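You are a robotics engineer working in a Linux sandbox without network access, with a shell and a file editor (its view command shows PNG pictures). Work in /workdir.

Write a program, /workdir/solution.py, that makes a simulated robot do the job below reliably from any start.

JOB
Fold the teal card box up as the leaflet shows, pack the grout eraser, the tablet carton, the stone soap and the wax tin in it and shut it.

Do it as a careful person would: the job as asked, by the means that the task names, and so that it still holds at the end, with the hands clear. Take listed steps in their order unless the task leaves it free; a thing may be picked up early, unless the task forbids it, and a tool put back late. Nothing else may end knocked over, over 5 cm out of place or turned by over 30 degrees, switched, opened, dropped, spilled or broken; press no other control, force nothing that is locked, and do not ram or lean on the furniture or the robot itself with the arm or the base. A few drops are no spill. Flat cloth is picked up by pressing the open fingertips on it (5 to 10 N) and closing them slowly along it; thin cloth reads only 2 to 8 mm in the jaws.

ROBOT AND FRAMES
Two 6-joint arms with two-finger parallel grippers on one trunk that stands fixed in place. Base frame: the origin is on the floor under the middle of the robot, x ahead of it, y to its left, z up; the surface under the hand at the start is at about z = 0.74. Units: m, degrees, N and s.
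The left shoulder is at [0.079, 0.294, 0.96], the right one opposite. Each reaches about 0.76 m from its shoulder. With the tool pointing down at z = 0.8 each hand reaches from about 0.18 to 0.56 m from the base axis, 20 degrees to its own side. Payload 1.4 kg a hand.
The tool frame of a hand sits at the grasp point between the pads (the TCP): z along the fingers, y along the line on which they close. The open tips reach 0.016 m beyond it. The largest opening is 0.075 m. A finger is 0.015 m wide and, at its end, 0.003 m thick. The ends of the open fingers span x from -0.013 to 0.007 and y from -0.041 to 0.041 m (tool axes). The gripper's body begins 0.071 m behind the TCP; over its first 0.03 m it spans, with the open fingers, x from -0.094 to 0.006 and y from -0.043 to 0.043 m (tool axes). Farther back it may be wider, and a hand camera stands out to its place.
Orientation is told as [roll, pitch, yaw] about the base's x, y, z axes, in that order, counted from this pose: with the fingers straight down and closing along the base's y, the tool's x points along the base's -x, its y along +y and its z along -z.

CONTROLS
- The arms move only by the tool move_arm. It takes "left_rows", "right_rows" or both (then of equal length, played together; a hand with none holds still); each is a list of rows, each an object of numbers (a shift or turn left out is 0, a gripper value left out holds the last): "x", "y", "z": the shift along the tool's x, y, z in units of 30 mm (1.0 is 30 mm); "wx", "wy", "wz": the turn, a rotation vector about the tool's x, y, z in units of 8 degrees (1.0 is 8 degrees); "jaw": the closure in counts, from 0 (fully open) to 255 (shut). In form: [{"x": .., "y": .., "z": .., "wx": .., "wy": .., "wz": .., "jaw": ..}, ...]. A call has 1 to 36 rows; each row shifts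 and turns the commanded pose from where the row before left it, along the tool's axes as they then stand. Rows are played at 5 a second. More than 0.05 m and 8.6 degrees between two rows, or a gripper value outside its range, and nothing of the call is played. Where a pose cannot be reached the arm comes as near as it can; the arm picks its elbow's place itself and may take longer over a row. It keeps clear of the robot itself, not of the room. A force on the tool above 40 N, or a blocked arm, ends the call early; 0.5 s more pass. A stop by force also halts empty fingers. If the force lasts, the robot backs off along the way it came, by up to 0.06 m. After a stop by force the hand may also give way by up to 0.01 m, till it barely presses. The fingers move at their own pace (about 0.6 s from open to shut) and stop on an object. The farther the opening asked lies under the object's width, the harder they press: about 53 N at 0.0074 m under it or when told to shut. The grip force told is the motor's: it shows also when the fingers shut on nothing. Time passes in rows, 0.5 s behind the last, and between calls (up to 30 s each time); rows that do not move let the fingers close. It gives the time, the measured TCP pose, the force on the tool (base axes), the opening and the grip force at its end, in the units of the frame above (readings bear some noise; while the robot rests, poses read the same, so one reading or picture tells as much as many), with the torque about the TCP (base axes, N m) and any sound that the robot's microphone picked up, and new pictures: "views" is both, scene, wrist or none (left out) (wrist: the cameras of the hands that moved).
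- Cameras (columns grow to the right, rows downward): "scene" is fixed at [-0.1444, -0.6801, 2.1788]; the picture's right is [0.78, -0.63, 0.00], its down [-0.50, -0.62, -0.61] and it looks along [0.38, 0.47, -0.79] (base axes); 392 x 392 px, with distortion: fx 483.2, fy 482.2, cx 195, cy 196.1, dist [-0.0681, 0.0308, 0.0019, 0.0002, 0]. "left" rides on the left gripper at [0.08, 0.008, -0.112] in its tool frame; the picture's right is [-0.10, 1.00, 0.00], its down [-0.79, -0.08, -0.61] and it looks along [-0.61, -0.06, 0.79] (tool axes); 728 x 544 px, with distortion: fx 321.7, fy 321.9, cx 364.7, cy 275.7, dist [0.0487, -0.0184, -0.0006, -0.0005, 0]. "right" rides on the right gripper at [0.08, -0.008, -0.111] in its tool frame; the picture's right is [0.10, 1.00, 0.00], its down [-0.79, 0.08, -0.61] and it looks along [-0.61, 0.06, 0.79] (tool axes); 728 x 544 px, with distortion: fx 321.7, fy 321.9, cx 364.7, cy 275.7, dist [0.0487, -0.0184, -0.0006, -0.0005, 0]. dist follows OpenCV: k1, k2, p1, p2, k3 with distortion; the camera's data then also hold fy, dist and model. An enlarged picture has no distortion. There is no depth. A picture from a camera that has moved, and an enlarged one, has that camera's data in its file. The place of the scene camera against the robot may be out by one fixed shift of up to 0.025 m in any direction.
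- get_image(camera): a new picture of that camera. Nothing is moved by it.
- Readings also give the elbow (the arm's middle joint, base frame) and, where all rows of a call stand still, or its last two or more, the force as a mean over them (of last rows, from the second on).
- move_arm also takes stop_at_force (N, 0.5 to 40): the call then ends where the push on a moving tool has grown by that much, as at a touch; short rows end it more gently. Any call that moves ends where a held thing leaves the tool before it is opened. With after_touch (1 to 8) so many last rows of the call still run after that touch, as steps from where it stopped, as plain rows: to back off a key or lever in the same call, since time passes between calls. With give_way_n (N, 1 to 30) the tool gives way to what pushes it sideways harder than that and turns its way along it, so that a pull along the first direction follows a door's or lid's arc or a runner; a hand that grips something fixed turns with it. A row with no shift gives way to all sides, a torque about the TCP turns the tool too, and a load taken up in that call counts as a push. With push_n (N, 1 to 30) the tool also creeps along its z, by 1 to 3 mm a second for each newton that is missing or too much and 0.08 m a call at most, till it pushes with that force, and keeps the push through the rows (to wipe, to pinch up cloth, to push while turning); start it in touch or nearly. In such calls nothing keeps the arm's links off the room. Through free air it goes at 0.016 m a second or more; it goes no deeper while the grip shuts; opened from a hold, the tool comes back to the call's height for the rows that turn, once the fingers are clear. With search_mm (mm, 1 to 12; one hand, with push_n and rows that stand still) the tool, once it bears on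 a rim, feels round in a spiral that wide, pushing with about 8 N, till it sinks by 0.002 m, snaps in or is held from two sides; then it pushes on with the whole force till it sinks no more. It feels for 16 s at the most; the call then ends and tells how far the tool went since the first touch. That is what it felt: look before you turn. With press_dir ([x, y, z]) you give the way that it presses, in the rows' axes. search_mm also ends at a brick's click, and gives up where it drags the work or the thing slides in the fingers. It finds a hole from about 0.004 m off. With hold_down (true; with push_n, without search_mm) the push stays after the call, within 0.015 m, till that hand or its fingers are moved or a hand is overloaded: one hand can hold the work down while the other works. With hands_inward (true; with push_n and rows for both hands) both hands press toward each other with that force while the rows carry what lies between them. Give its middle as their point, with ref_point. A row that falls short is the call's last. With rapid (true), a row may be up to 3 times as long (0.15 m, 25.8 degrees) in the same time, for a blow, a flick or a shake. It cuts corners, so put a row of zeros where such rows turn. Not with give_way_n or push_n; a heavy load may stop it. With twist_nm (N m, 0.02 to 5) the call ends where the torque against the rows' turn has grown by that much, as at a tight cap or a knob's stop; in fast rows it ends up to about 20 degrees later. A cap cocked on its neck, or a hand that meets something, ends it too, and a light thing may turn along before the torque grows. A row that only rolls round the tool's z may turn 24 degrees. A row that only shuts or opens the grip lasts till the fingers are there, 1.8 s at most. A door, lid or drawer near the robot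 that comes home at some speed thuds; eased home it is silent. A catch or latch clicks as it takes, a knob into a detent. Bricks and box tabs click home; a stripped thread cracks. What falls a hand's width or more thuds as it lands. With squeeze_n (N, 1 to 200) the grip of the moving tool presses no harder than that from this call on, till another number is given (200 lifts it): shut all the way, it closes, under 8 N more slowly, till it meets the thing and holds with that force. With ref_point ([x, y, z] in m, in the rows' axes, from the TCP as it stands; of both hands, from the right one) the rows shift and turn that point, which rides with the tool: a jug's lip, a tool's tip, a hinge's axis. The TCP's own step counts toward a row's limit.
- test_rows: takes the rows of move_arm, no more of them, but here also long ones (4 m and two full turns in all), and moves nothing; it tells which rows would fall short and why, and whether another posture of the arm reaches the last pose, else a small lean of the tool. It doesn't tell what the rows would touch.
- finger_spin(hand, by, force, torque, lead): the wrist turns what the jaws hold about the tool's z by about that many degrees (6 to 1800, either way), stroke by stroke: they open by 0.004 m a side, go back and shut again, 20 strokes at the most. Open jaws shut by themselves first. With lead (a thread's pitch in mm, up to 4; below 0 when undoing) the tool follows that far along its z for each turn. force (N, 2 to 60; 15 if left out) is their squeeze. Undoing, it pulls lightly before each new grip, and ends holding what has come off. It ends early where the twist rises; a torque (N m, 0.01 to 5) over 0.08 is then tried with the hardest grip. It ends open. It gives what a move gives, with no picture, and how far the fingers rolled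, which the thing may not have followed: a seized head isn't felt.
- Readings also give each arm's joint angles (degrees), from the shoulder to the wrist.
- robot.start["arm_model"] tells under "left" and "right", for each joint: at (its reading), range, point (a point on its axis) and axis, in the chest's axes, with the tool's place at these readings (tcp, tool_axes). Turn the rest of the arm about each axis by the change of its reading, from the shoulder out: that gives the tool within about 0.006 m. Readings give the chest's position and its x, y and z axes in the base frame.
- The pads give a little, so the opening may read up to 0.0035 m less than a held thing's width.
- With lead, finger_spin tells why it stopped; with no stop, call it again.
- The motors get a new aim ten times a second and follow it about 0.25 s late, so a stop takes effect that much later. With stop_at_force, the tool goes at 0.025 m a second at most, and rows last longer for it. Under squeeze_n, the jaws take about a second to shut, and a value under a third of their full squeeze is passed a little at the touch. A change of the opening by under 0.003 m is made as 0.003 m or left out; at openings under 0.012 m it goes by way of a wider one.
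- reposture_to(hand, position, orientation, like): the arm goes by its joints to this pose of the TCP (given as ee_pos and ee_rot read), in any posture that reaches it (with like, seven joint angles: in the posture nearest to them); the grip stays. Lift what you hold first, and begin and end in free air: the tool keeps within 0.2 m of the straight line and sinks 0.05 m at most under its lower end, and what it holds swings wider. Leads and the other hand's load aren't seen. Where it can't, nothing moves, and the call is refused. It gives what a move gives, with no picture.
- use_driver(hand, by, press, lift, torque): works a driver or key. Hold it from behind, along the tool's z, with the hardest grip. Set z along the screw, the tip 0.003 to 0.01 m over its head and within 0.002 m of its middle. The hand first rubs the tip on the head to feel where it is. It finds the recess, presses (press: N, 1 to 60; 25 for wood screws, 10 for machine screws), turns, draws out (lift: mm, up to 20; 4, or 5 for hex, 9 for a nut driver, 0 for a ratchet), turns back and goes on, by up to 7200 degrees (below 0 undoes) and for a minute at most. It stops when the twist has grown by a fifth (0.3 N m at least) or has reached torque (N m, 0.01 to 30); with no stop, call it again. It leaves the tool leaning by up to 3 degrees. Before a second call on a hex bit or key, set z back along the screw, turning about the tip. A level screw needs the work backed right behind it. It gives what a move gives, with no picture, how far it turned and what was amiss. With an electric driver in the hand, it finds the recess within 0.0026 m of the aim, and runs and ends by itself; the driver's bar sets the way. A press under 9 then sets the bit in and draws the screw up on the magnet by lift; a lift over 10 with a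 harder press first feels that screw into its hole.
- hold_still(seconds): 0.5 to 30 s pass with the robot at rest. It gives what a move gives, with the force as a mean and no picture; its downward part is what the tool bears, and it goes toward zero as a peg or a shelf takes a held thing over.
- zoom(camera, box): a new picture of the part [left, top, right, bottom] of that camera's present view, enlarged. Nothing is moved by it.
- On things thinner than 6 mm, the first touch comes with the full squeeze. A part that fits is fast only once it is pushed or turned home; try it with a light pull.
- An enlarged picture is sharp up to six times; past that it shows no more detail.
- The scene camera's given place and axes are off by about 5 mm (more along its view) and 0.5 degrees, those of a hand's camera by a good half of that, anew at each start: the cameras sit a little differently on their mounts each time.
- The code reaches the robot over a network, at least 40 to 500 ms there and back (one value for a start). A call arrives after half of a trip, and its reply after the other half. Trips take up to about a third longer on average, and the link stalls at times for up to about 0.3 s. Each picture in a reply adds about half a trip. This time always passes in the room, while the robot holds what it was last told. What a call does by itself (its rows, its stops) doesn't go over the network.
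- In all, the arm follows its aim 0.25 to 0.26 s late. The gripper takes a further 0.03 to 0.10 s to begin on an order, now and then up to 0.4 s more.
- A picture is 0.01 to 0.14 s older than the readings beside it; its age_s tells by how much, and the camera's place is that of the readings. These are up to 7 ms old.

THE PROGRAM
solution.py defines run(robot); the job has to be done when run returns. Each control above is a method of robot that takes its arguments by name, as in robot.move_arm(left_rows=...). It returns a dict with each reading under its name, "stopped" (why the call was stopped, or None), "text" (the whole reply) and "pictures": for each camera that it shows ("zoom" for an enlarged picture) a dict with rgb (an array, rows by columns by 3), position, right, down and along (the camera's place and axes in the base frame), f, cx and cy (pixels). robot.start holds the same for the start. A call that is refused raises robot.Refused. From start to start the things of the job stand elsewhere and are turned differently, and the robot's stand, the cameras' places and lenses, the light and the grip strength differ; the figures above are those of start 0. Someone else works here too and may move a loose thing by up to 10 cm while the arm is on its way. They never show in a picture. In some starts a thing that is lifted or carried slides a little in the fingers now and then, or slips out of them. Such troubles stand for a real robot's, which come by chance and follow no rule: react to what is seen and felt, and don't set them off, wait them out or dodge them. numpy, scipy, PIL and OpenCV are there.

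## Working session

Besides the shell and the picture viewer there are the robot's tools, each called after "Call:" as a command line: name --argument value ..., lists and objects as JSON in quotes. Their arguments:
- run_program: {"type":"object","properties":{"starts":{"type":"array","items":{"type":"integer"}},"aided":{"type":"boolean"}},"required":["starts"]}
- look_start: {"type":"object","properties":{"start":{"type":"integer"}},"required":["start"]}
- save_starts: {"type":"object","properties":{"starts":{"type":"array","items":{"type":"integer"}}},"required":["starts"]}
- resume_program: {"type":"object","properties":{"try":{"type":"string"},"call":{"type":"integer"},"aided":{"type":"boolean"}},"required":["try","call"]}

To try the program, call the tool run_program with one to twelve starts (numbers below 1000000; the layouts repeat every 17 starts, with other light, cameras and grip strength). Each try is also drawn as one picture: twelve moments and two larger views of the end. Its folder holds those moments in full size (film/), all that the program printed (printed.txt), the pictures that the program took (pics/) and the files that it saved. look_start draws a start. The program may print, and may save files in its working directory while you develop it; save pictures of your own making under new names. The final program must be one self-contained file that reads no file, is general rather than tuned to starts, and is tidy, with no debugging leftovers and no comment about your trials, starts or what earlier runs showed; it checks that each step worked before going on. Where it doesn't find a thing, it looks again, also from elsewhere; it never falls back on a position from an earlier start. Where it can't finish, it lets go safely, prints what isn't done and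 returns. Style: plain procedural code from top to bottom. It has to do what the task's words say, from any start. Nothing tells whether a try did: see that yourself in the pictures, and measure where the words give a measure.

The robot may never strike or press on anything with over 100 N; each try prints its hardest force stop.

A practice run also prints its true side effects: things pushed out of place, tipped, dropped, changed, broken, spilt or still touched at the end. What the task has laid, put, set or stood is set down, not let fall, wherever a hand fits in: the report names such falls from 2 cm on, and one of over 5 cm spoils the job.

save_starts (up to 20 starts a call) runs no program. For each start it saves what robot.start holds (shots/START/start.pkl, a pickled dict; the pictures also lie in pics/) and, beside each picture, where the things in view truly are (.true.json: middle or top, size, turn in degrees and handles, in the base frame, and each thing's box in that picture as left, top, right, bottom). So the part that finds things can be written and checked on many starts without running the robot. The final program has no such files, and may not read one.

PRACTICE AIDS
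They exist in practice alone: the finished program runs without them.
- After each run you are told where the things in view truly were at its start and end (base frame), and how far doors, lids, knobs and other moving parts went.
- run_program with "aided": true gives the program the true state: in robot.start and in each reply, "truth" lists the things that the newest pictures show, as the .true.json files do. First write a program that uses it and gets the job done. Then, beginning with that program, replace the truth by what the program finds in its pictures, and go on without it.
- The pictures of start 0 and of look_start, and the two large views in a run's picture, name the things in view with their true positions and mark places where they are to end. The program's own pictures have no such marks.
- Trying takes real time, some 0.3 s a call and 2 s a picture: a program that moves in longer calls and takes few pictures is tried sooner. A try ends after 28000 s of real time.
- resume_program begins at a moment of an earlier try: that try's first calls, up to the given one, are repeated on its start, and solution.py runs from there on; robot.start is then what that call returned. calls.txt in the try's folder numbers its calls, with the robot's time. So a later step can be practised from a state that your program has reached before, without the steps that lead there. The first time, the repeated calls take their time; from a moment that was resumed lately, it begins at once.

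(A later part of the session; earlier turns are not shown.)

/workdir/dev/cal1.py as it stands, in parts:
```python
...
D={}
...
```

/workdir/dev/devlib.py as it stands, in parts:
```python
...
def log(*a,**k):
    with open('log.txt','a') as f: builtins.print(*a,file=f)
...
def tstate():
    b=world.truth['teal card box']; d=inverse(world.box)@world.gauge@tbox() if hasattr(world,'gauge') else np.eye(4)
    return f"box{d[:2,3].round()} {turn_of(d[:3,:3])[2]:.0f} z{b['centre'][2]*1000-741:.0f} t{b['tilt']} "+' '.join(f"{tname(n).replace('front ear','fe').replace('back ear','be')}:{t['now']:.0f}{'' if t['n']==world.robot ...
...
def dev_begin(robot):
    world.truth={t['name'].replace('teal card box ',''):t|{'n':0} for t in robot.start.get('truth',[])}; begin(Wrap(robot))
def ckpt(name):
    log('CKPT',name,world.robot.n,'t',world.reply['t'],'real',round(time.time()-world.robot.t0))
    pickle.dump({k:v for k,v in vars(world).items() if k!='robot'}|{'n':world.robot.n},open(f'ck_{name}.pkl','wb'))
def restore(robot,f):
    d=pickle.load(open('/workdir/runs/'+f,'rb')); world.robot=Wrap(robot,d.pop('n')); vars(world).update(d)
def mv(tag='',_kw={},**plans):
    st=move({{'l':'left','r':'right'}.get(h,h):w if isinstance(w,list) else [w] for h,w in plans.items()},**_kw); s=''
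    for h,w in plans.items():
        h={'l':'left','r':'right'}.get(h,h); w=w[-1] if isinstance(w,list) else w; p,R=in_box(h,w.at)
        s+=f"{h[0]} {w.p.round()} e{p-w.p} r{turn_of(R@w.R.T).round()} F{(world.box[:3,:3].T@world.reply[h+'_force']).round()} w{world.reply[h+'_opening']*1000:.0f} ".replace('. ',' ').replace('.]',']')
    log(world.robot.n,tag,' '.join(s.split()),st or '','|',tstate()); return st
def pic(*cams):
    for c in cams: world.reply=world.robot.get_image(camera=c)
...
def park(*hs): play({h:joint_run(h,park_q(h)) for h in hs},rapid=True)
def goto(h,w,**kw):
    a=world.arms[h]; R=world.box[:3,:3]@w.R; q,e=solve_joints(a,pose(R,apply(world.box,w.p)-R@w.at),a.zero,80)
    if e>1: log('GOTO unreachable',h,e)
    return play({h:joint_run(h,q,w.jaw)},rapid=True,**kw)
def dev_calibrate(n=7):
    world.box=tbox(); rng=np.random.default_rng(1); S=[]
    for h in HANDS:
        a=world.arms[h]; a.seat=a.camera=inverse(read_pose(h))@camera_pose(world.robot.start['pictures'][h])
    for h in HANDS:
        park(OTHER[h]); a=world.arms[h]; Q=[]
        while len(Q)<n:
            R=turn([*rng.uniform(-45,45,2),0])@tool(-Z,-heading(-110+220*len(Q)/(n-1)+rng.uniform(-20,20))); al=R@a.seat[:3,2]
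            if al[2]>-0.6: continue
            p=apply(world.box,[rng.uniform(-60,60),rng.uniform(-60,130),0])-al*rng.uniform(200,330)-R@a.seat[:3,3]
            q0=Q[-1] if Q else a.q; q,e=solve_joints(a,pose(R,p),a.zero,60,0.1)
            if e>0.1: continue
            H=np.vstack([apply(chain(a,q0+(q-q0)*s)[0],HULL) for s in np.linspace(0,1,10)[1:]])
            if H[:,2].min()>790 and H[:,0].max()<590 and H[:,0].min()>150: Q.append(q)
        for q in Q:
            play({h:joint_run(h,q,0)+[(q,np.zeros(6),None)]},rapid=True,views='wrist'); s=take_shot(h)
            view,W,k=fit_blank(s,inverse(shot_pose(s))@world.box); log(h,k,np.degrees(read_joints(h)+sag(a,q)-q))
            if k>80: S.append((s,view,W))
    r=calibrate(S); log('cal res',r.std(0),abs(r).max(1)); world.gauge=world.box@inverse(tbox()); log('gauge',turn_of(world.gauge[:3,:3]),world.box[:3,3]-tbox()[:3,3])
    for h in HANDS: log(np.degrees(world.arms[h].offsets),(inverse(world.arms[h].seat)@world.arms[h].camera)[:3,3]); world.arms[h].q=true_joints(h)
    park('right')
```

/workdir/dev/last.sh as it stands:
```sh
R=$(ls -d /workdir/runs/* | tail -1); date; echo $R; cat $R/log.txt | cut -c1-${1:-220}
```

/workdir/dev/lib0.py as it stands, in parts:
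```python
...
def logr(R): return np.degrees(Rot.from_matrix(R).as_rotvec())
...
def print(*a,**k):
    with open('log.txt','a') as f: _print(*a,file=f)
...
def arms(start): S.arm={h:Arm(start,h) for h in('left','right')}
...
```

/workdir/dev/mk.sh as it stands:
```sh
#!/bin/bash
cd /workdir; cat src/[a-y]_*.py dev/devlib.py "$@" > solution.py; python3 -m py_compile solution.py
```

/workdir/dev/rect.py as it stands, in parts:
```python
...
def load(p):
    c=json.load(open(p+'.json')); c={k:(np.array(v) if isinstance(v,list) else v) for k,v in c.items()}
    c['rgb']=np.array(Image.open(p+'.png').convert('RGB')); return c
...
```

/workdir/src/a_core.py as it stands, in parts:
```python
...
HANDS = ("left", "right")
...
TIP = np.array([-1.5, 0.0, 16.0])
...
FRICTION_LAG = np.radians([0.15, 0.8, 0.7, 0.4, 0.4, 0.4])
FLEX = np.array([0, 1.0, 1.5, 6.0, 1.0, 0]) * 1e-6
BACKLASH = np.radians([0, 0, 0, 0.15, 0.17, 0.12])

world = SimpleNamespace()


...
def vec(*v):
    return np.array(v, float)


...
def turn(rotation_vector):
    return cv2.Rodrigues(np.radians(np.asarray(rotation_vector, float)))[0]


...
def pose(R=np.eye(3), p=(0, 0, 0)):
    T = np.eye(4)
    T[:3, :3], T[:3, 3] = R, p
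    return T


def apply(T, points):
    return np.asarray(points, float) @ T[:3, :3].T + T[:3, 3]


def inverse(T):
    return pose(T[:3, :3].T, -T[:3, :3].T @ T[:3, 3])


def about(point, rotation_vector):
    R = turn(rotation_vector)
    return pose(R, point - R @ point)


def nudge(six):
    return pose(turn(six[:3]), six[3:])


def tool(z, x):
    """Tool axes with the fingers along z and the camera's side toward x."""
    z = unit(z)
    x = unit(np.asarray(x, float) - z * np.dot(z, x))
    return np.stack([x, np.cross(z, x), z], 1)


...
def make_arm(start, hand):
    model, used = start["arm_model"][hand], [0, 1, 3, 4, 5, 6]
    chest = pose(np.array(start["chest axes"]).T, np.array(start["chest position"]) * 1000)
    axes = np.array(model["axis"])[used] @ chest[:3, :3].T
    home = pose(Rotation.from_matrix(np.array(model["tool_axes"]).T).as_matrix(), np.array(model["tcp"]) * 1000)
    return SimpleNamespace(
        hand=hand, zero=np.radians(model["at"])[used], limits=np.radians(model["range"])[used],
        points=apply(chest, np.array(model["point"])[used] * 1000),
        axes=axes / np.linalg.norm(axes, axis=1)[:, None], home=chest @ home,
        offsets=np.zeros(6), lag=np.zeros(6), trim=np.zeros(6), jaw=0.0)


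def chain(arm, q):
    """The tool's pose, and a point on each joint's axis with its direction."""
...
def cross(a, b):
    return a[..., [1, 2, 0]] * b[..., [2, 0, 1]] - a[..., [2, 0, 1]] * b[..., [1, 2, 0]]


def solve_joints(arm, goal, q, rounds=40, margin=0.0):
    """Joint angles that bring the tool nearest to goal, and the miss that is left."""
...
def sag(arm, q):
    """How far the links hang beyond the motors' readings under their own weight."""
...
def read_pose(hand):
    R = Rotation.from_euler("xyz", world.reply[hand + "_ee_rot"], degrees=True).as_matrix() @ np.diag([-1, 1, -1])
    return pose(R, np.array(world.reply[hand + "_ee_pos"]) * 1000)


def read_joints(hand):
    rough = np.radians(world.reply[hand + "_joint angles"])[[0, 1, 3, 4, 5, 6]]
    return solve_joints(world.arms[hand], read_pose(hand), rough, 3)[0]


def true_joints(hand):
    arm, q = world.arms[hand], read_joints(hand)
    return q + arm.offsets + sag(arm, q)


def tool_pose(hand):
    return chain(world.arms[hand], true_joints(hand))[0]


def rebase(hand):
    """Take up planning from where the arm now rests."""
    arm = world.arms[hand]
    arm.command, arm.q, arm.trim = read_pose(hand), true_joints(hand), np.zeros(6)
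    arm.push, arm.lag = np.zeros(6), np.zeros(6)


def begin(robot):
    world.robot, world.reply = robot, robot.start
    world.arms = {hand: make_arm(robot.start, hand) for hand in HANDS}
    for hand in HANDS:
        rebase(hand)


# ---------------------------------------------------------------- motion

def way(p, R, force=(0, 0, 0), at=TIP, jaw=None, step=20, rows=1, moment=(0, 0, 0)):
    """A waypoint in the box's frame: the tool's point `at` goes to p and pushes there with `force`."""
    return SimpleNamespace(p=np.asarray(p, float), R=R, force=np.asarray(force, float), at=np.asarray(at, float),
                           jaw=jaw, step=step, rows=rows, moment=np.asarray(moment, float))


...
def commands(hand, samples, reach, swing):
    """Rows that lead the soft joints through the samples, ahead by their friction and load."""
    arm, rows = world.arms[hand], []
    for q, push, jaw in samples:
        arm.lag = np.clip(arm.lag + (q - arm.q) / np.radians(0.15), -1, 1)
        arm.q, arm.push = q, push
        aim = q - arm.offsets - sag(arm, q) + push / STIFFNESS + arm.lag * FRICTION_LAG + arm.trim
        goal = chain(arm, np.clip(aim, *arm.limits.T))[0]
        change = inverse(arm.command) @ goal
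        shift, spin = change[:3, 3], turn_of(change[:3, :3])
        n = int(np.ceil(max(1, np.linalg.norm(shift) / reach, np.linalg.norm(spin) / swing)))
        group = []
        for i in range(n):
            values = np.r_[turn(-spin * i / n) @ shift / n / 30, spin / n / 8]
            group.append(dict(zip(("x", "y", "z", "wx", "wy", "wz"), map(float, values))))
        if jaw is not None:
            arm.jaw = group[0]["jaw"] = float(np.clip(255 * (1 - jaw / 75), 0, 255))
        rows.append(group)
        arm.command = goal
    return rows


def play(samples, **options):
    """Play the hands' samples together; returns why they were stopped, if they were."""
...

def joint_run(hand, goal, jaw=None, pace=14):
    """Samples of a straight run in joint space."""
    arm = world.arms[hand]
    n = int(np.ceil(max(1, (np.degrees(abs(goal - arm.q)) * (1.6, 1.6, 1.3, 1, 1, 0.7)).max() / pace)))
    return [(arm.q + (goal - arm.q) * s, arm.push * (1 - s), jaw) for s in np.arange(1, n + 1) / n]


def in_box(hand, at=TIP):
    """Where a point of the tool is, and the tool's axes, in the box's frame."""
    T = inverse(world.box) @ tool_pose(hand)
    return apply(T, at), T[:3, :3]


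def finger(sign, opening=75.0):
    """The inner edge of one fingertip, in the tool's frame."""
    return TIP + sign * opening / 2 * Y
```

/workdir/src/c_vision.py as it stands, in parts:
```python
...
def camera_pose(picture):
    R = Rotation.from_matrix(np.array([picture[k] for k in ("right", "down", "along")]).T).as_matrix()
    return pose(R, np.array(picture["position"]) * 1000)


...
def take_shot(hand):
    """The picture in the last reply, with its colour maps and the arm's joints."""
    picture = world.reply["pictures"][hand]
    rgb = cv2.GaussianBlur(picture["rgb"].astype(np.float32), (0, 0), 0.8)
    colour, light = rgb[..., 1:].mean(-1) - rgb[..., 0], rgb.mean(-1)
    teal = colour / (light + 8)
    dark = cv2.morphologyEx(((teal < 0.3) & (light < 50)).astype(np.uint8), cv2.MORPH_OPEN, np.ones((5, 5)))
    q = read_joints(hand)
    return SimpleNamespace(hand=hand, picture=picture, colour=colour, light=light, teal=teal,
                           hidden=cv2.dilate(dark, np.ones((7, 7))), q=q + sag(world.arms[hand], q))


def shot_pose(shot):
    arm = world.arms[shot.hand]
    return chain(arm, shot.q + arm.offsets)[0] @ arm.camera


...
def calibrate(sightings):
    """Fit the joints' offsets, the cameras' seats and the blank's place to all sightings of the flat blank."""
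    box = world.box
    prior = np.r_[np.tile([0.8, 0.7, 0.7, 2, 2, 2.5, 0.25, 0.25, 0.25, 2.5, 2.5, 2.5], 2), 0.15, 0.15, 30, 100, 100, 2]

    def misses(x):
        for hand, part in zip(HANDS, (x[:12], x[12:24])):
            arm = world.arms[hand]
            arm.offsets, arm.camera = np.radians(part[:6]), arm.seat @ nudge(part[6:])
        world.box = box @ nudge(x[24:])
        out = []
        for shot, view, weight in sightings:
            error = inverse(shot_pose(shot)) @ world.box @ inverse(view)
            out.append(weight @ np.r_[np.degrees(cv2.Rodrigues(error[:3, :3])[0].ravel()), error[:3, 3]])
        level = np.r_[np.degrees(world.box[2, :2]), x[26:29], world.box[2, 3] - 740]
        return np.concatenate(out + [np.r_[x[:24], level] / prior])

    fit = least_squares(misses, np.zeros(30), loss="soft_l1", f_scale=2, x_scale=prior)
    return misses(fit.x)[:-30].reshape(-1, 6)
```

Call:
run_program --starts '[6]' --aided true

```text
start 6: the program ran to its end; ended at 77 s after 43 calls; force stops 0; side effects: none; picture: runs/017_start6/film.png
truly, at the start (base frame, m): teal card box middle [0.367, -0.004, 0.741], turned -111.0 degrees; grout eraser middle [0.466, -0.254, 0.753], turned -9.0 degrees; teal card box inside top [0.369, -0.005, 0.743], turned -111.0 degrees; tablet carton middle [0.553, -0.34, 0.753], turned -9.0 degrees; stone soap middle [0.565, -0.269, 0.753], turned -9.0 degrees; wax tin middle [0.455, -0.325, 0.753], turned -99.0 degrees; teal card box wall top middle [0.26, 0.038, 0.741], turned to -0.0 degrees (shut 90.0, open 0.0); teal card box front wall middle [0.284, 0.028, 0.741], turned to -0.0 degrees (shut 90.0, open 0.0); teal card box inner wall middle [0.237, 0.047, 0.741], turned to 0.0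 degrees (shut 90.0, open 0.0); teal card box right front ear middle [0.242, -0.072, 0.741], turned to -0.0 degrees (shut 90.0, open 0.0); teal card box left front ear middle [0.322, 0.131, 0.741], turned to -0.0 degrees (shut 90.0, open 0.0); teal card box right side middle [0.328, -0.106, 0.741], turned to 0.0 degrees (shut 90.0, open 0.0); teal card box left side middle [0.407, 0.097, 0.741], turned to 0.0 degrees (shut 90.0, open 0.0); teal card box back wall middle [0.451, -0.037, 0.741], turned to -0.0 degrees (shut 90.0, open 0.0); grey goods tray middle [0.51, -0.297, 0.746], turned -99.0 degrees; teal card box right back ear middle [0.41, -0.138, 0.741], turned to 0.0 degrees (shut 90.0, open 0.0)
truly, at the end (base frame, m): teal card box middle [0.367, -0.004, 0.741], turned -111.0 degrees; grout eraser middle [0.466, -0.254, 0.753], turned -9.0 degrees; teal card box inside top [0.369, -0.005, 0.743], turned -111.0 degrees; tablet carton middle [0.553, -0.34, 0.753], turned -9.0 degrees; stone soap middle [0.565, -0.269, 0.753], turned -9.0 degrees; wax tin middle [0.455, -0.325, 0.753], turned -99.0 degrees; grey goods tray middle [0.51, -0.297, 0.746], turned -99.0 degrees; teal card box left front ear middle [0.322, 0.131, 0.742], turned to 0.0 degrees (shut 90.0, open 0.0); teal card box right back ear middle [0.41, -0.138, 0.742], turned to 0.0 degrees (shut 90.0, open 0.0); teal card box right side middle [0.327, -0.106, 0.742], turned to 0.0 degrees (shut 90.0, open 0.0); teal card box right lid wing middle [0.495, -0.16, 0.742], turned to 0.0 degrees (shut 90.0, open 0.0); teal card box right front ear middle [0.242, -0.072, 0.742], turned to 0.0 degrees (shut 90.0, open 0.0); teal card box left side middle [0.407, 0.097, 0.742], turned to 0.0 degrees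 (shut 90.0, open 0.0); teal card box inner wall middle [0.236, 0.047, 0.742], turned to -0.0 degrees (shut 90.0, open 0.0); teal card box wall top middle [0.26, 0.038, 0.742], turned to -0.0 degrees (shut 90.0, open 0.0); teal card box front wall middle [0.284, 0.028, 0.742], turned to 0.0 degrees (shut 90.0, open 0.0)
truly, parts that move: teal card box wall top turns from 90 (shut) to 0 (open) degrees: -0 at the start, -0 to -0 on the way, -0 at the end; teal card box front wall turns from 90 (shut) to 0 (open) degrees: -0 at the start, -0 to -0 on the way, 0 at the end; teal card box inner wall turns from 90 (shut) to 0 (open) degrees: 0 at the start, 0 to 0 on the way, -0 at the end; teal card box right front ear turns from 90 (shut) to 0 (open) degrees: -0 at the start, -0 to -0 on the way, 0 at the end; teal card box left front ear turns from 90 (shut) to 0 (open) degrees: -0 at the start, -0 to -0 on the way, 0 at the end; teal card box right side turns from 90 (shut) to 0 (open) degrees: 0 at the start, 0 to 0 on the way, 0 at the end; teal card box left side turns from 90 (shut) to 0 (open) degrees: 0 at the start, 0 to 0 on the way, 0 at the end; teal card box back wall turns from 90 (shut) to 0 (open) degrees: -0 at the start, -0 to -0 on the way, 0 at the end
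```

```bash
cd /workdir; bash dev/last.sh
```

```text
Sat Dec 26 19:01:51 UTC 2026
/workdir/runs/017_start6
left 322 [ 0.1 -0.3  0.3 -0.  -0.2  0.2]
left 308 [-0.1  0.2 -0.   0.2  0.1  0.2]
left 242 [-0.1  0.2 -0.3  0.2  0.2 -0. ]
left 205 [-0.2  0.2 -0.4  0.   0.1 -0.1]
left 298 [ 0.   0.1  0.3 -0.1 -0.   0.2]
left 307 [ 0.  -0.1  0.8 -0.5 -0.1  0.2]
left 382 [ 0.   0.3 -0.5  0.1  0.5  0.4]
right 331 [-0.1 -0.3  0.5 -0.8  0.2 -0.2]
right 290 [ 0.1 -0.1  1.  -0.1  0.2 -0.1]
right 227 [ 0.1  0.2  0.3 -0.4  0.5 -0. ]
right 270 [ 0.   0.1 -0.1 -0.  -0.  -0.1]
right 359 [-0.1  0.2  0.   0.1 -0.1  0.1]
right 368 [-0.   0.  -0.1 -0.   0.  -0. ]
right 234 [-0.   0.2 -0.8 -0.1 -0.3  0.1]
cal res [0.6 0.8 0.9 1.  0.6 0.6] [1.3 1.1 2.9 1.  1.1 1.  1.5 1.  1.5 0.9 1.  1.1 0.7 0.8]
gauge [ 0.2  0.7 -2.5] [-2.3 -7.6 -2. ]
[ 1.8 -0.3 -0.  -2.6  0.2 -2.9] [ 0.5 -2.4 -3.9]
[-1.9 -0.3  0.6  1.5  0.   2.4] [-0.4  0.4  0.9]
CKPT cal 17 t 40.1 real 95
19  r [150 0 20] e[ 1.8 -3 -1.2] r[-1 -0 -0] F[0 0 1] w0  | box[0. 0.] -0 z0 t0 
20  r [150 0 8] e[ 1.5 -3.3 -1.9] r[-1 -0 -0] F[ 0 -1 1] w0  | box[0. 0.] -0 z0 t0 
21  r [150 0 0] e[ 3.4 -4.2 0.2] r[-1 -0 -0] F[ 0 -0 7] w0  | box[0. 0.] -0 z0 t0 
22  r [150 0 0] e[ 3.6 -4.4 -0.2] r[-1 -0 -0] F[ 0 0 12] w0  | box[0. 0.] -0 z0 t0 
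23  r [150 0 20] e[-0.2 -1.4 0.7] r[-0 0 -0] F[ 1 -0 -1] w0  | box[0. 0.] -0 z0 t0 
24  r [60 0 20] e[-0.6 -1 0.7] r[-0 0 -0] F[ 3 -0 1] w0  | box[0. 0.] -0 z0 t0 
25  r [60 0 8] e[ 0.5 -1.7 -0.5] r[-0 0 -0] F[-1 0 2] w0  | box[0. 0.] -0 z0 t0 
26  r [60 0 0] e[ 2.5 -2.8 2.9] r[-1 -0 -0] F[0 1 7] w0  | box[0. 0.] -0 z0 t0 
27  r [60 0 0] e[ 3 -2.7 2 ] r[-1 -0 -0] F[ 2 -1 15] w0  | box[0. 0.] -0 z0 t0 
28  r [60 0 20] e[ 1.6 -2 -3.7] r[-1 -0 -0] F[ 1 -1 -1] w0  | box[0. 0.] -0 z0 t0 
29  r [ 60 0 100] e[-0.2 0.8 -0.2] r[-0 0 -0] F[ 0 -0 -2] w0  | box[0. 0.] -0 z0 t0 
32  l [-150 0 20] e[ 3 -0.5 -2 ] r[-0 -0 0] F[0 0 1] w0  | box[0. 0.] -0 z0 t0 
33  l [-150 0 8] e[ 3.6 -1.2 -1.9] r[-0 -0 0] F[ 0 -0 1] w0  | box[0. 0.] -0 z0 t0 
34  l [-150 0 0] e[ 3.7 -3.8 -1.8] r[-1 -0 -0] F[ 1 -1 6] w0  | box[0. 0.] -0 z0 t0 
35  l [-150 0 0] e[ 3 -4.2 -2.2] r[-1 -0 0] F[ 0 1 12] w0  | box[0. 0.] -0 z0 t0 
36  l [-150 0 20] e[ 3.6 -1.3 -4.1] r[-1 -0 -0] F[ 0 0 -1] w0  | box[0. 0.] -0 z0 t0 
37  l [-60 0 20] e[ 0.1 0.4 -1.2] r[-0 -0 -0] F[-1 -3 -0] w0  | box[0. 0.] -0 z0 t0 
38  l [-60 0 8] e[ 0.7 -1.1 -1.9] r[-0 -0 0] F[1 1 1] w0  | box[0. 0.] -0 z0 t0 
39  l [-60 0 0] e[ 0.7 -1.8 1.7] r[-1 -0 0] F[-1 -0 8] w0  | box[0. 0.] -0 z0 t0 
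40  l [-60 0 0] e[-0.2 -1.8 0.9] r[-1 -0 0] F[ 0 0 13] w0  | box[0. 0.] -0 z0 t0 
41  l [-60 0 20] e[ 0.1 -3 -4 ] r[-1 -0 0] F[-0 3 -2] w0  | box[0. 0.] -0 z0 t0 
42  l [-60 0 100] e[ 0.5 1.7 -1.3] r[-0 -0 0] F[ 0 -2 -1] w0  | box[0. 0.] -0 z0 t0 
```

```bash
cd /workdir; cat > dev/cal4.py <<'E'
exec(open('dev/cal1.py').read().split("if __name__")[0])
def design2(d,kind):
    J=np.vstack([d['A'].T,np.cross(d['A'],d['p0']-d['P']).T]); cols=[J]; pri=list(np.radians([.8,.7,.7,2,2,2.5]))
    cols.append(np.kron(np.eye(2),d['R0'])); pri+=[np.radians(0.25)]*3+[0.0025]*3
    r=d['p0']-d['P'][0]; X=np.array([np.cross(e,r) for e in np.eye(3)]).T
    cols.append(np.block([[np.eye(3),np.zeros((3,3))],[X,np.eye(3)]])); pri+=[np.radians(0.5)]*2+[1e-6]+[0.003]*3
    G=[(J*d['tau'])[:,1:5],(J*np.tanh(d['tau']/0.1))[:,3:],J*np.sign(d['dq'])]; gp=[0.01]*4+[0.005]*3+[0.005]*6
    if 'L' in kind:
        for a,b in((1,2),(2,3),(3,4)): v=d['P'][b]-d['P'][a]; G.append(np.r_[0,0,0,v/np.linalg.norm(v)][:,None]); gp+=[0.005]
    if 'Q' in kind: G.append(J*(d['q']-D0['q'])); gp+=[0.02]*6
    return np.hstack(cols),np.array(pri),np.hstack(G),np.array(gp)
D0=D[(6,'left')][0]
for kind in['','L','Q','LQ']:
    rows=[];ys=[];n=18
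    for i,(key,L) in enumerate(D.items()):
        for d in L:
            f=d['f']; X,pri,G,gp=design2(d,kind); y=np.r_[np.radians(logr(f['B']@f['Rc']@d['R0'].T)),f['B']@f['pc']+f['C']-d['p0']]
            # move reference to the box centre distance to weigh by fit covariance
            A=np.zeros((6,n*6)); A[:,i*n:(i+1)*n]=X
            T=np.block([[(f['B']@f['Rc']).T,np.zeros((3,3))],[np.zeros((3,3)),f['B'].T]]); C=np.linalg.inv(f['inf']['H'])*2+np.diag([np.radians(.08)]*3+[.0003]*3)**2
            Wt=np.linalg.cholesky(np.linalg.inv(C)).T@T
            rows.append(Wt@np.hstack([A,G])); ys.append(Wt@y)
    A=np.vstack(rows); y=np.concatenate(ys); P=np.r_[np.tile(pri,6),gp]; M=np.vstack([A,np.diag(1/P)])
    x=np.linalg.lstsq(M,np.r_[y,0*P],rcond=None)[0]; sd=np.sqrt(np.diag(np.linalg.inv(M.T@M)))
    print(kind,'chi',(y-A@x).std(),'flex',x[108:112]*1e3,sd[108:112]*1e3,'back',np.degrees(x[112:115]),'dir',np.degrees(x[115:121]),'rest',x[121:]*1e3,sd[121:]*1e3)
    if kind in('','LQ'):
      for i,key in enumerate(D): v=x[i*n:i*n+n]; print('  ',key,np.degrees(v[:6]),np.degrees(v[6:9]),v[9:12]*1e3,np.degrees(v[12:14]),v[15:]*1e3)
E
python3 dev/cal4.py; python3 -c "
import pickle;s=pickle.load(open('shots/6/start.pkl','rb'));print(s['arm_model']['left'],s['chest position'],s['chest axes'])"
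```

```text
 chi 0.8974265985857756 flex [  0.96  -0.33   8.36 -17.18] [0.14 0.57 1.72 7.47] back [0.15 0.34 0.39] dir [-0.08 -0.04 -0.01 -0.03 -0.07 -0.06] rest [] []
   (2, 'left') [ 0.24  0.4  -0.1   1.95 -1.03  1.1 ] [-0.21  0.22  0.04] [ 4.34 -3.18  5.01] [ 0.33 -0.86] [ 9.62  4.07 -1.37]
   (2, 'right') [ 0.43 -0.31  0.17  0.35  2.13  2.5 ] [-0.22  0.09  0.1 ] [ 0.08 -2.38  2.9 ] [ 0.06 -0.38] [-0.28  0.12 -0.28]
   (6, 'left') [-0.4   0.18  0.08 -3.03  0.1  -2.74] [0.28 0.02 0.03] [ 0.29 -3.44 -2.9 ] [ 0.12 -0.62] [-14.28  -2.8    2.1 ]
   (6, 'right') [ 0.7  -0.03  0.72  1.49 -0.05  2.51] [-0.14 -0.09 -0.01] [-0.63 -0.21  0.69] [-0.27 -0.81] [13.02 -5.52 -0.15]
   (8, 'left') [-0.02  0.15  0.29  1.98  0.26 -3.86] [ 0.12 -0.01 -0.01] [ 1.94 -2.18  3.58] [-0.16 -0.97] [ 8.78 -3.41 -2.74]
   (8, 'right') [-0.34  0.25  0.   -0.85 -1.49 -2.16] [-0.04 -0.09 -0.1 ] [ 0.04 -0.37  1.65] [-0.4 -0.8] [-2.02 -1.54  1.09]
L chi 0.881245476727513 flex [  0.91   0.28   7.55 -15.  ] [0.16 0.65 1.93 7.5 ] back [0.14 0.34 0.37] dir [-0.09 -0.05 -0.02 -0.04 -0.07 -0.06] rest [ 0.83  0.56 -0.3 ] [0.28 0.4  0.5 ]
Q chi 0.8750422871941728 flex [0.82 0.87 7.32 1.12] [0.46 0.81 3.29 9.49] back [0.15 0.44 0.44] dir [-0.09 -0.05 -0.02 -0.04 -0.07 -0.06] rest [0.79 3.79 2.98 0.5  8.08 0.19] [1.07 2.78 1.09 2.27 2.72 0.31]
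LQ chi 0.8748971485461595 flex [0.75 1.11 6.79 0.94] [0.49 0.97 3.6  9.5 ] back [0.15 0.43 0.41] dir [-0.09 -0.05 -0.02 -0.04 -0.07 -0.06] rest [ 0.16  0.29  0.13  0.46  3.8   2.25 -0.29  7.89  0.15] [0.57 0.53 0.57 1.19 3.19 2.3  2.72 2.77 0.31]
   (2, 'left') [ 0.27  0.4  -0.45  2.   -1.09  1.13] [-0.19  0.21  0.03] [ 4.3  -3.26  5.06] [ 0.42 -0.8 ] [ 9.46  4.37 -1.41]
   (2, 'right') [ 0.43 -0.28 -0.21  0.47  2.07  2.52] [-0.21  0.07  0.09] [ 0.08 -2.45  2.8 ] [ 0.01 -0.4 ] [-0.35 -0.15 -0.71]
   (6, 'left') [-0.39  0.28 -0.36 -2.94  0.05 -2.72] [0.3  0.02 0.03] [ 0.36 -3.56 -2.75] [ 0.17 -0.63] [-14.65  -2.39   2.12]
   (6, 'right') [ 0.71 -0.    0.32  1.6  -0.05  2.52] [-0.12 -0.09 -0.01] [-0.68 -0.25  0.74] [-0.3  -0.77] [12.74 -5.71 -0.37]
   (8, 'left') [-0.    0.18 -0.03  2.02  0.25 -3.85] [ 0.14 -0.01 -0.02] [ 1.98 -2.34  3.84] [-0.13 -0.92] [ 8.67 -3.27 -2.51]
   (8, 'right') [-0.33  0.25 -0.41 -0.77 -1.49 -2.13] [-0.03 -0.08 -0.09] [-0.01 -0.53  1.88] [-0.5  -0.72] [-2.34 -2.07  1.38]
{'at': [46.34, 21.44, 0.0, 84.87, 73.52, 90.47, 46.13], 'range': [[-148.0, 173.0], [-88.0, 118.0], [0.0, 0.0], [2.0, 175.0], [-88.0, 88.0], [2.0, 178.0], [-118.0, 118.0]], 'point': [[0.06, 0.3, -0.0409], [0.0738, 0.2855, 0.0], [0.0738, 0.2855, 0.0], [0.1404, 0.2157, 0.2457], [0.3144, 0.0334, 0.2345], [0.3418, 0.0047, 0.1606], [0.3148, 0.0334, 0.1252]], 'axis': [[0.0, 0.0, -1.0], [0.7235, 0.6903, 0.0], [0.0, 0.0, 0.0], [0.7235, 0.6903, 0.0], [0.7235, 0.6903, 0.0], [0.6903, -0.7235, 0.0029], [-0.008, -0.0036, 1.0]], 'slides': [False, False, False, False, False, False, False], 'tcp': [0.2719, 0.034, -0.0061], 'tool_axes': [[-1.0, 0.0037, -0.008], [0.0037, 1.0, 0.0036], [0.008, 0.0036, -1.0]]} [-0.0, -0.0001, 0.9601] [[1.0, 0.0, 0.0], [0.0, 1.0, 0.0], [0.0, 0.0, 1.0]]
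```

```bash
cd /workdir; python3 - <<'E'
import re
p='src/a_core.py'; s=open(p).read()
s=s.replace('''FLEX = np.array([0, 1.0, 1.5, 6.0, 1.0, 0]) * 1e-6
BACKLASH = np.radians([0, 0, 0, 0.15, 0.17, 0.12])''','''FLEX = np.array([0, 0.9, 0.5, 7.5, 0, 0]) * 1e-6
BACKLASH = np.radians([0, 0, 0, 0.15, 0.25, 0.25])''')
s=s.replace('''    return SimpleNamespace(
        hand=hand, zero=np.radians(model["at"])[used], limits=np.radians(model["range"])[used],
        points=apply(chest, np.array(model["point"])[used] * 1000),
        axes=axes / np.linalg.norm(axes, axis=1)[:, None], home=chest @ home,
        offsets=np.zeros(6), lag=np.zeros(6), trim=np.zeros(6), jaw=0.0)
''','''    told = SimpleNamespace(zero=np.radians(model["at"])[used], limits=np.radians(model["range"])[used],
                           points=apply(chest, np.array(model["point"])[used] * 1000),
                           axes=axes / np.linalg.norm(axes, axis=1)[:, None], home=chest @ home)
    return SimpleNamespace(**vars(told), told=told, jaw=0.0)


def set_errors(arm, errors):
    """Make the arm's true chain from the told one: joint offsets, the camera's seat, the base's tilt and shift."""
    told = arm.told
    base = pose(p=errors[14:]) @ about(told.points[0], (*errors[12:14], 0))
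    arm.zero, arm.camera = told.zero - np.radians(errors[:6]), arm.seat @ nudge(errors[6:12])
    arm.points, arm.axes, arm.home = apply(base, told.points), told.axes @ base[:3, :3].T, base @ told.home
''')
s=s.replace("solve_joints(world.arms[hand], read_pose(hand), rough, 3)","solve_joints(world.arms[hand].told, read_pose(hand), rough, 3)")
s=s.replace("return q + arm.offsets + sag(arm, q)","return q + sag(arm, q)")
s=s.replace("aim = q - arm.offsets - sag(arm, q)","aim = q - sag(arm, q)").replace("goal = chain(arm, np.clip(aim","goal = chain(arm.told, np.clip(aim")
s=s.replace('''    for hand in HANDS:
        rebase(hand)


# ---------------------------------------------------------------- motion''','''    for hand, arm in world.arms.items():
        arm.seat = inverse(read_pose(hand)) @ camera_pose(robot.start["pictures"][hand])
        set_errors(arm, USUAL_ERRORS)
        rebase(hand)


# ---------------------------------------------------------------- motion''')
s=s.replace("\nworld = SimpleNamespace()",'''USUAL_ERRORS = np.r_[np.zeros(13), -0.7, np.zeros(3)]
ERROR_SPREAD = np.r_[0.5, 0.4, 0.5, 2, 1.5, 2.5, [0.22] * 3, [2.7] * 3, 0.3, 0.25, 10, 5, 2]

world = SimpleNamespace()''')
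s=s.replace('''def joint_run(''','''def settle(hand, within=1.2, at=TIP):
    """Work off what friction has left of the last move; only in free air."""
    arm = world.arms[hand]
    for _ in range(4):
        q = true_joints(hand)
        if np.linalg.norm(apply(chain(arm, q)[0], at) - apply(chain(arm, arm.q)[0], at)) < within:
            return
        short = arm.q - q
        matters = abs(short) > np.radians([0.05, 0.08, 0.08, 0.15, 0.15, 0.3])
        held = read_aim(hand) - read_joints(hand)
        onward = matters & (short * arm.lag > 0)
        arm.trim = np.where(onward, arm.trim + short, np.where(matters, 0, arm.trim))
        arm.lag = np.where(matters & ~onward, np.sign(short), arm.lag)
        play({hand: [(arm.q, arm.push, None)]})


def joint_run(''').replace("        held = read_aim(hand) - read_joints(hand)\n","")
s=s.replace('''        arm.lag = np.clip(arm.lag + (q - arm.q) / np.radians(0.15), -1, 1)
''','''        arm.lag = np.clip(arm.lag + (q - arm.q) / np.radians(0.15), -1, 1)
        arm.trim = arm.trim * np.exp(-abs(q - arm.q) / np.radians(4))
''')
open(p,'w').write(s)
p='src/c_vision.py'; s=open(p).read()
s=s.replace("chain(arm, shot.q + arm.offsets)[0]","chain(arm, shot.q)[0]")
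s=s.replace("""    q = read_joints(hand)
    return SimpleNamespace(hand""","    return SimpleNamespace(hand").replace("q=q + sag(world.arms[hand], q))","q=true_joints(hand))")
i=s.index("    box = world.box\n    prior")
s=s[:i]+'''    box, prior = world.box, np.r_[ERROR_SPREAD, ERROR_SPREAD, 30, 100, 100]

    def misses(x):
        for hand, errors in zip(HANDS, (x[:17], x[17:34])):
            set_errors(world.arms[hand], USUAL_ERRORS + errors)
        world.box = box @ nudge((0, 0, *x[34:], 0))
        out = []
        for shot, view, weight in sightings:
            error = inverse(shot_pose(shot)) @ world.box @ inverse(view)
            out.append(weight @ np.r_[np.degrees(cv2.Rodrigues(error[:3, :3])[0].ravel()), error[:3, 3]])
        return np.concatenate(out + [x / prior])

    fit = least_squares(misses, np.zeros(37), loss="soft_l1", f_scale=2, x_scale=prior)
    world.errors = fit.x
    return misses(fit.x)[:-37].reshape(-1, 6)


'''
open(p,'w').write(s)
p='dev/devlib.py'; s=open(p).read()
s=s.replace("""    for h in HANDS:
        a=world.arms[h]; a.seat=a.camera=inverse(read_pose(h))@camera_pose(world.robot.start['pictures'][h])
""","")
s=s.replace("for h in HANDS: log(np.degrees(world.arms[h].offsets),(inverse(world.arms[h].seat)@world.arms[h].camera)[:3,3]); world.arms[h].q=true_joints(h)","log(world.errors[:17]); log(world.errors[17:])")
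s=s.replace("log(h,k,np.degrees(read_joints(h)+sag(a,q)-q))","world.ks.append(int(k))").replace("S=[]\n","S=[]; world.ks=[]\n").replace("log('cal res',","log('cal res',world.ks,")
s+='''def st(h,tag=''):
    a=world.arms[h]; n=world.robot.n; settle(h); log('settle',h,world.robot.n-n,world.box[:3,:3].T@(apply(tool_pose(h),TIP)-apply(chain(a,a.q)[0],TIP)),np.degrees(a.trim))
'''
open(p,'w').write(s)
E
cat > dev/f1.py <<'E'
def run(robot):
    dev_begin(robot); dev_calibrate(); ckpt('cal')
    B=world.box[:3,:3].T
    for h,pts in (('right',[(150,0),(60,0)]),('left',[(-150,0),(-60,0)])):
        R=tool(-Z,B@-X)
        goto(h,way((*pts[0],40),R,jaw=0))
        for p in pts:
            mv(**{h:way((*p,20),R)}); mv(**{h:way((*p,8),R,step=6)}); st(h); mv(**{h:way((*p,0),R,(0,0,-5),step=4)}); mv(**{h:way((*p,20),R)}); st(h)
        mv(**{h:way((*p,100),R,step=40)}); park(h)
E
dev/mk.sh dev/f1.py
```

```text
(no output)
```

Call:
run_program --starts '[6]' --aided true

```text
start 6: the program ran to its end; ended at 89 s after 56 calls; force stops 0; side effects: none; picture: runs/018_start6/film.png
truly, at the start (base frame, m): teal card box middle [0.367, -0.004, 0.741], turned -111.0 degrees; grout eraser middle [0.466, -0.254, 0.753], turned -9.0 degrees; teal card box inside top [0.369, -0.005, 0.743], turned -111.0 degrees; tablet carton middle [0.553, -0.34, 0.753], turned -9.0 degrees; stone soap middle [0.565, -0.269, 0.753], turned -9.0 degrees; wax tin middle [0.455, -0.325, 0.753], turned -99.0 degrees; teal card box wall top middle [0.26, 0.038, 0.741], turned to -0.0 degrees (shut 90.0, open 0.0); teal card box front wall middle [0.284, 0.028, 0.741], turned to -0.0 degrees (shut 90.0, open 0.0); teal card box inner wall middle [0.237, 0.047,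 0.741], turned to 0.0 degrees (shut 90.0, open 0.0); teal card box right front ear middle [0.242, -0.072, 0.741], turned to -0.0 degrees (shut 90.0, open 0.0); teal card box left front ear middle [0.322, 0.131, 0.741], turned to -0.0 degrees (shut 90.0, open 0.0); teal card box right side middle [0.328, -0.106, 0.741], turned to 0.0 degrees (shut 90.0, open 0.0); teal card box left side middle [0.407, 0.097, 0.741], turned to 0.0 degrees (shut 90.0, open 0.0); teal card box back wall middle [0.451, -0.037, 0.741], turned to -0.0 degrees (shut 90.0, open 0.0); grey goods tray middle [0.51, -0.297, 0.746], turned -99.0 degrees; teal card box right back ear middle [0.41, -0.138, 0.741], turned to 0.0 degrees (shut 90.0, open 0.0)
truly, at the end (base frame, m): teal card box middle [0.367, -0.004, 0.741], turned -111.0 degrees; grout eraser middle [0.466, -0.254, 0.753], turned -9.0 degrees; teal card box inside top [0.369, -0.005, 0.743], turned -111.0 degrees; tablet carton middle [0.553, -0.34, 0.753], turned -9.0 degrees; stone soap middle [0.565, -0.269, 0.753], turned -9.0 degrees; wax tin middle [0.455, -0.325, 0.753], turned -99.0 degrees; grey goods tray middle [0.51, -0.297, 0.746], turned -99.0 degrees; teal card box left front ear middle [0.322, 0.131, 0.742], turned to 0.0 degrees (shut 90.0, open 0.0); teal card box right side middle [0.327, -0.106, 0.742], turned to 0.0 degrees (shut 90.0, open 0.0); teal card box right back ear middle [0.41, -0.138, 0.742], turned to 0.0 degrees (shut 90.0, open 0.0); teal card box right front ear middle [0.242, -0.072, 0.742], turned to 0.0 degrees (shut 90.0, open 0.0); teal card box left side middle [0.407, 0.097, 0.742], turned to 0.0 degrees (shut 90.0, open 0.0); teal card box right lid wing middle [0.495, -0.16, 0.741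], turned to 0.0 degrees (shut 90.0, open 0.0); teal card box inner wall middle [0.236, 0.047, 0.742], turned to -0.0 degrees (shut 90.0, open 0.0); teal card box wall top middle [0.26, 0.038, 0.742], turned to -0.0 degrees (shut 90.0, open 0.0); teal card box front wall middle [0.284, 0.028, 0.742], turned to 0.0 degrees (shut 90.0, open 0.0)
truly, parts that move: teal card box wall top turns from 90 (shut) to 0 (open) degrees: -0 at the start, -0 to -0 on the way, -0 at the end; teal card box front wall turns from 90 (shut) to 0 (open) degrees: -0 at the start, -0 to -0 on the way, 0 at the end; teal card box inner wall turns from 90 (shut) to 0 (open) degrees: 0 at the start, 0 to 0 on the way, -0 at the end; teal card box right front ear turns from 90 (shut) to 0 (open) degrees: -0 at the start, -0 to -0 on the way, 0 at the end; teal card box left front ear turns from 90 (shut) to 0 (open) degrees: -0 at the start, -0 to -0 on the way, 0 at the end; teal card box right side turns from 90 (shut) to 0 (open) degrees: 0 at the start, 0 to 0 on the way, 0 at the end; teal card box left side turns from 90 (shut) to 0 (open) degrees: 0 at the start, 0 to 0 on the way, 0 at the end; teal card box back wall turns from 90 (shut) to 0 (open) degrees: -0 at the start, -0 to -0 on the way, 0 at the end
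```

```bash
cd /workdir; bash dev/last.sh
```

```text
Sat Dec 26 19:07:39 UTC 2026
/workdir/runs/018_start6
cal res [335, 312, 242, 211, 289, 302, 396, 323, 286, 222, 273, 359, 373, 226] [0.9 0.5 0.7 0.8 0.8 0.6] [0.9 0.8 0.9 1.2 1.8 1.4 0.9 0.6 2.  0.6 1.3 2.2 1.7 1.2]
gauge [ 0.   0.  -0.6] [0.2 0.9 0. ]
[ 0.1 -0.2  0.2 -2.9  0.1 -2.8  0.2  0.   0.   0.5 -3.  -3.2  0.   0.  -9.7  0.5  0. ]
[-0.1 -0.1  0.6  1.6 -0.   2.3 -0.1  0.   0.1 -0.5 -0.4  1.4 -0.3 -0.1  9.7 -0.5  0.1 -0.6 -0.9 -0.1]
CKPT cal 17 t 39.6 real 93
19  r [150 0 20] e[ 2 -2.4 -0.5] r[-1 -0 -0] F[0 0 1] w0  | box[0. 0.] 0 z0 t0 
20  r [150 0 8] e[ 1.9 -2.6 -1.2] r[-1 -0 -0] F[ 0 -0 1] w0  | box[0. 0.] 0 z0 t0 
settle right 1 [-0.4  0.8  0.2] [0.1 0.  0.  0.  0.  0. ]
22  r [150 0 0] e[-0.2 2 0.5] r[ 0 -0 -0] F[ 0 1 11] w0  | box[0. 0.] 0 z0 t0 
23  r [150 0 20] e[-0.3 1.7 0.1] r[ 0 -0 -0] F[ 1 -1 -1] w0  | box[0. 0.] 0 z0 t0 
settle right 2 [ 0.8 -0.2  0.1] [0. 0. 0. 0. 0. 0.]
26  r [60 0 20] e[ 0.1 -0.2 0.6] r[-0 0 -0] F[ 4 -2 0] w0  | box[0. 0.] 0 z0 t0 
27  r [60 0 8] e[ 2.4 -2.3 -1.9] r[-0 -0 -0] F[ 1 -0 2] w0  | box[0. 0.] 0 z0 t0 
settle right 4 [-0.1 -0.3 -0.4] [0. 0. 0. 0. 0. 0.]
32  r [60 0 0] e[ 2.2 -1.9 3.3] r[-0 -0 0] F[ 1 -1 9] w0  | box[0. 0.] 0 z0 t0 
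33  r [60 0 20] e[ 0.2 -0.1 0.2] r[-0 -0 0] F[-1 2 -1] w0  | box[0. 0.] 0 z0 t0 
settle right 0 [ 0.2 -0.1  0.2] [0. 0. 0. 0. 0. 0.]
34  r [ 60 0 100] e[-0.2 -0.1 0.6] r[-0 0 0] F[ 1 1 -2] w0  | box[0. 0.] 0 z0 t0 
37  l [-150 0 20] e[ 1.5 -1.1 -1.3] r[-0 -0 0] F[1 0 0] w0  | box[0. 0.] 0 z0 t0 
38  l [-150 0 8] e[ 1 -1.2 -1.4] r[-0 -0 0] F[1 1 1] w0  | box[0. 0.] 0 z0 t0 
settle left 3 [ 0.7 -0.1  0.3] [ 0.  -0.3  0.   0.   0.   0. ]
42  l [-150 0 0] e[-0.1 -1.6 -0.7] r[-0 0 0] F[ 1 -0 8] w0  | box[0. 0.] 0 z0 t0 
43  l [-150 0 20] e[ 0.4 -0.6 -0.7] r[-1 0 0] F[-1 -0 -1] w0  | box[0. 0.] 0 z0 t0 
settle left 0 [ 0.4 -0.6 -0.7] [ 0.  -0.1  0.   0.   0.   0. ]
44  l [-60 0 20] e[-1.1 0.8 0.6] r[ 0 0 -0] F[-1 -4 0] w0  | box[0. 0.] 0 z0 t0 
45  l [-60 0 8] e[-0.8 -1.7 -1 ] r[-0 0 0] F[ 1 -1 1] w0  | box[0. 0.] 0 z0 t0 
settle left 4 [0.5 0.2 1.4] [ 0.  -0.2  0.   0.   0.   0. ]
50  l [-60 0 0] e[-0.3 -2.9 2.6] r[-0 0 -0] F[-1 0 8] w0  | box[0. 0.] 0 z0 t0 
51  l [-60 0 20] e[-0 -2.6 -4.8] r[-1 -0 -0] F[-1 -1 -1] w0  | box[0. 0.] 0 z0 t0 
settle left 3 [-0.9 -0.6  0. ] [0. 0. 0. 0. 0. 0.]
55  l [-60 0 100] e[ 0.3 -0.2 -0.3] r[ 0 -0 0] F[-0 0 -2] w0  | box[0. 0.] 0 z0 t0 
```

```bash
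cd /workdir; cat > dev/f2.py <<'E'
def run(robot):
    restore(robot,'018_start6/ck_cal.pkl')
    h='left'; R0=tool(-Z,-Y); Rr=lambda a: turn(-Y*a)@R0
    B=finger(-1,75); 
    goto(h,way((135,0,30),Rr(-3),at=B,jaw=75))
    mv(l=way((135,0,6),Rr(-3),at=B)); st(h)
    mv(l=way((135,0,0),Rr(-3),(0,0,-5),at=B,step=3))
    mv(l=way((97.5,0,1.4),Rr(-2.2),(0,0,-16),rows=3))
    for w in (71,67,63):
        mv(l=way((132-w/2,0,1.4),Rr(-2.4),(0,0,-16),jaw=w,rows=3)); log(in_box(h,finger(-1,w))[0],in_box(h,finger(1,w))[0],world.reply['left_gripper_force'])
    pic('left')
    w=63; a=in_box(h,finger(1,world.reply['left_opening']*1000))[0][0]
    for th in (0,5,10,15,22,30,38,45):
        a+=0.5; e=vec(86.5+45*np.cos(np.radians(th))-a,45*np.sin(np.radians(th))-2.8); w=np.linalg.norm(e); rho=np.degrees(np.arctan2(e[1],e[0]))
        mv(f'th{th}',l=way((a,0,2.8),Rr(rho),(0,0,-18),at=finger(1,w),jaw=w-2.5,rows=2)); o=world.reply['left_opening']*1000; log('   ',in_box(h,finger(-1,o))[0],in_box(h,finger(1,o))[0],world.reply['left_gripper_force'])
    pic('left')
    mv('open',l=way((a,0,2.8),Rr(rho),(0,0,-10),at=finger(1,75),jaw=75,rows=3))
    mv('up',l=way((a,0,60),Rr(rho),at=finger(1,75)))
    world.reply=world.robot.hold_still(seconds=3); pic('left'); log(tstate())
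    ckpt('b')
E
dev/mk.sh dev/f2.py
```

```text
(no output)
```

Call:
resume_program --try "runs/018_start6" --call 17 --aided true

```text
start 6: the program crashed; ended at 55 s after 12 calls; force stops 0; side effects: box is still touched; box right side is still touched; picture: runs/019_start6/film.png
truly, at the start (base frame, m): teal card box middle [0.367, -0.004, 0.741], turned -111.0 degrees; grout eraser middle [0.466, -0.254, 0.753], turned -9.0 degrees; teal card box inside top [0.369, -0.005, 0.743], turned -111.0 degrees; tablet carton middle [0.553, -0.34, 0.753], turned -9.0 degrees; stone soap middle [0.565, -0.269, 0.753], turned -9.0 degrees; wax tin middle [0.455, -0.325, 0.753], turned -99.0 degrees; teal card box wall top middle [0.26, 0.038, 0.741], turned to -0.0 degrees (shut 90.0, open 0.0); teal card box front wall middle [0.284, 0.028, 0.741], turned to -0.0 degrees (shut 90.0, open 0.0); teal card box inner wall middle [0.237, 0.047, 0.741], turned to 0.0 degrees (shut 90.0, open 0.0); teal card box right front ear middle [0.242, -0.072, 0.741], turned to -0.0 degrees (shut 90.0, open 0.0); teal card box left front ear middle [0.322, 0.131, 0.741], turned to -0.0 degrees (shut 90.0, open 0.0); teal card box right side middle [0.328, -0.106, 0.741], turned to 0.0 degrees (shut 90.0, open 0.0); teal card box left side middle [0.407, 0.097, 0.741], turned to 0.0 degrees (shut 90.0, open 0.0); teal card box back wall middle [0.451, -0.037, 0.741], turned to -0.0 degrees (shut 90.0, open 0.0); grey goods tray middle [0.51, -0.297, 0.746], turned -99.0 degrees; teal card box right back ear middle [0.41, -0.138, 0.741], turned to 0.0 degrees (shut 90.0, open 0.0)
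truly, at the end (base frame, m): teal card box middle [0.368, -0.004, 0.741], turned -112.0 degrees; grout eraser middle [0.466, -0.254, 0.753], turned -9.0 degrees; teal card box inside top [0.37, -0.004, 0.743], turned -112.0 degrees; tablet carton middle [0.553, -0.34, 0.753], turned -9.0 degrees; stone soap middle [0.565, -0.269, 0.753], turned -9.0 degrees; wax tin middle [0.455, -0.325, 0.753], turned -99.0 degrees; teal card box right side middle [0.328, -0.105, 0.742], turned to 0.2 degrees (shut 90.0, open 0.0); teal card box right front ear middle [0.243, -0.071, 0.742], turned to 0.0 degrees (shut 90.0, open 0.0); teal card box right back ear middle [0.41, -0.137, 0.742], turned to 0.1 degrees (shut 90.0, open 0.0); teal card box front wall middle [0.285, 0.029, 0.742], turned to 0.0 degrees (shut 90.0, open 0.0); teal card box back wall middle [0.451, -0.036, 0.742], turned to 0.0 degrees (shut 90.0, open 0.0); teal card box wall top middle [0.261, 0.039, 0.742], turned to -0.0 degrees (shut 90.0, open 0.0); teal card box inner wall middle [0.237, 0.048, 0.742], turned to -0.0 degrees (shut 90.0, open 0.0); teal card box right lid wing middle [0.495, -0.16, 0.742], turned to 0.0 degrees (shut 90.0, open 0.0); teal card box lid middle [0.529, -0.067, 0.742], turned to -0.0 degrees (shut 90.0, open 0.0); teal card box left side middle [0.408, 0.098, 0.742], turned to 0.0 degrees (shut 90.0, open 0.0)
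truly, parts that move: teal card box wall top turns from 90 (shut) to 0 (open) degrees: -0 at the start, -0 to -0 on the way, -0 at the end; teal card box front wall turns from 90 (shut) to 0 (open) degrees: -0 at the start, -0 to -0 on the way, 0 at the end; teal card box inner wall turns from 90 (shut) to 0 (open) degrees: 0 at the start, 0 to 0 on the way, -0 at the end; teal card box right front ear turns from 90 (shut) to 0 (open) degrees: -0 at the start, -0 to -0 on the way, 0 at the end; teal card box left front ear turns from 90 (shut) to 0 (open) degrees: -0 at the start, -0 to -0 on the way, -0 at the end; teal card box right side turns from 90 (shut) to 0 (open) degrees: 0 at the start, 0 to 0.2 on the way, 0.2 at the end; teal card box left side turns from 90 (shut) to 0 (open) degrees: 0 at the start, 0 to 0 on the way, 0 at the end; teal card box back wall turns from 90 (shut) to 0 (open) degrees: -0 at the start, -0 to -0 on the way, 0 at the end
Traceback (most recent call last):
  File "solution.py", line 538, in run
    w=63; a=in_box(h,finger(1,world.reply['left_opening']*1000))[0][0]
                              ~~~~~~~~~~~^^^^^^^^^^^^^^^^
KeyError: 'left_opening'
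```

```bash
cd /workdir; bash dev/last.sh
```

```text
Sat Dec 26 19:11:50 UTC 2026
/workdir/runs/019_start6
19  l [135 0 6] e[ 0.9 -2.5 -0.4] r[-0 0 -0] F[-1 -2 1] w75  | box[0. 0.] 0 z0 t0 
settle left 4 [-0.1 -0.3 -0.4] [0. 0. 0. 0. 0. 0.]
24  l [135 0 0] e[-1.6 -1.7 0.3] r[-0 0 -0] F[-2 -3 7] w75  | box[0. 0.] 0 z0 t0 
25  l [98 0 1] e[-0.8 -3.1 -0.9] r[-1 0 -0] F[ 2 3 15] w75  | box[0. 0.] 0 z0 t0 
26  l [96 0 1] e[-1.4 -2.4 -0.9] r[-1 0 -0] F[-0 -2 15] w72  | box[1. 0.] 0 z0 t0 
[130.5  -2.5  -1. ] [59.6 -2.4  2. ] 2.2
27  l [98 0 1] e[-1.3 -3.1 -1.1] r[-1 0 -0] F[-2 -2 16] w67  | box[-0.  1.] 0 z0 t0 
[130.7  -3.2  -1.2] [63.7 -3.   1.9] 0.1
28  l [100 0 1] e[-1.8 -3.5 -1 ] r[-1 0 -0] F[ 0 2 18] w63  | box[-0.  1.] -1 z0 t0 
[130.1  -3.6  -1.1] [67.2 -3.4  1.9] 2.3
```

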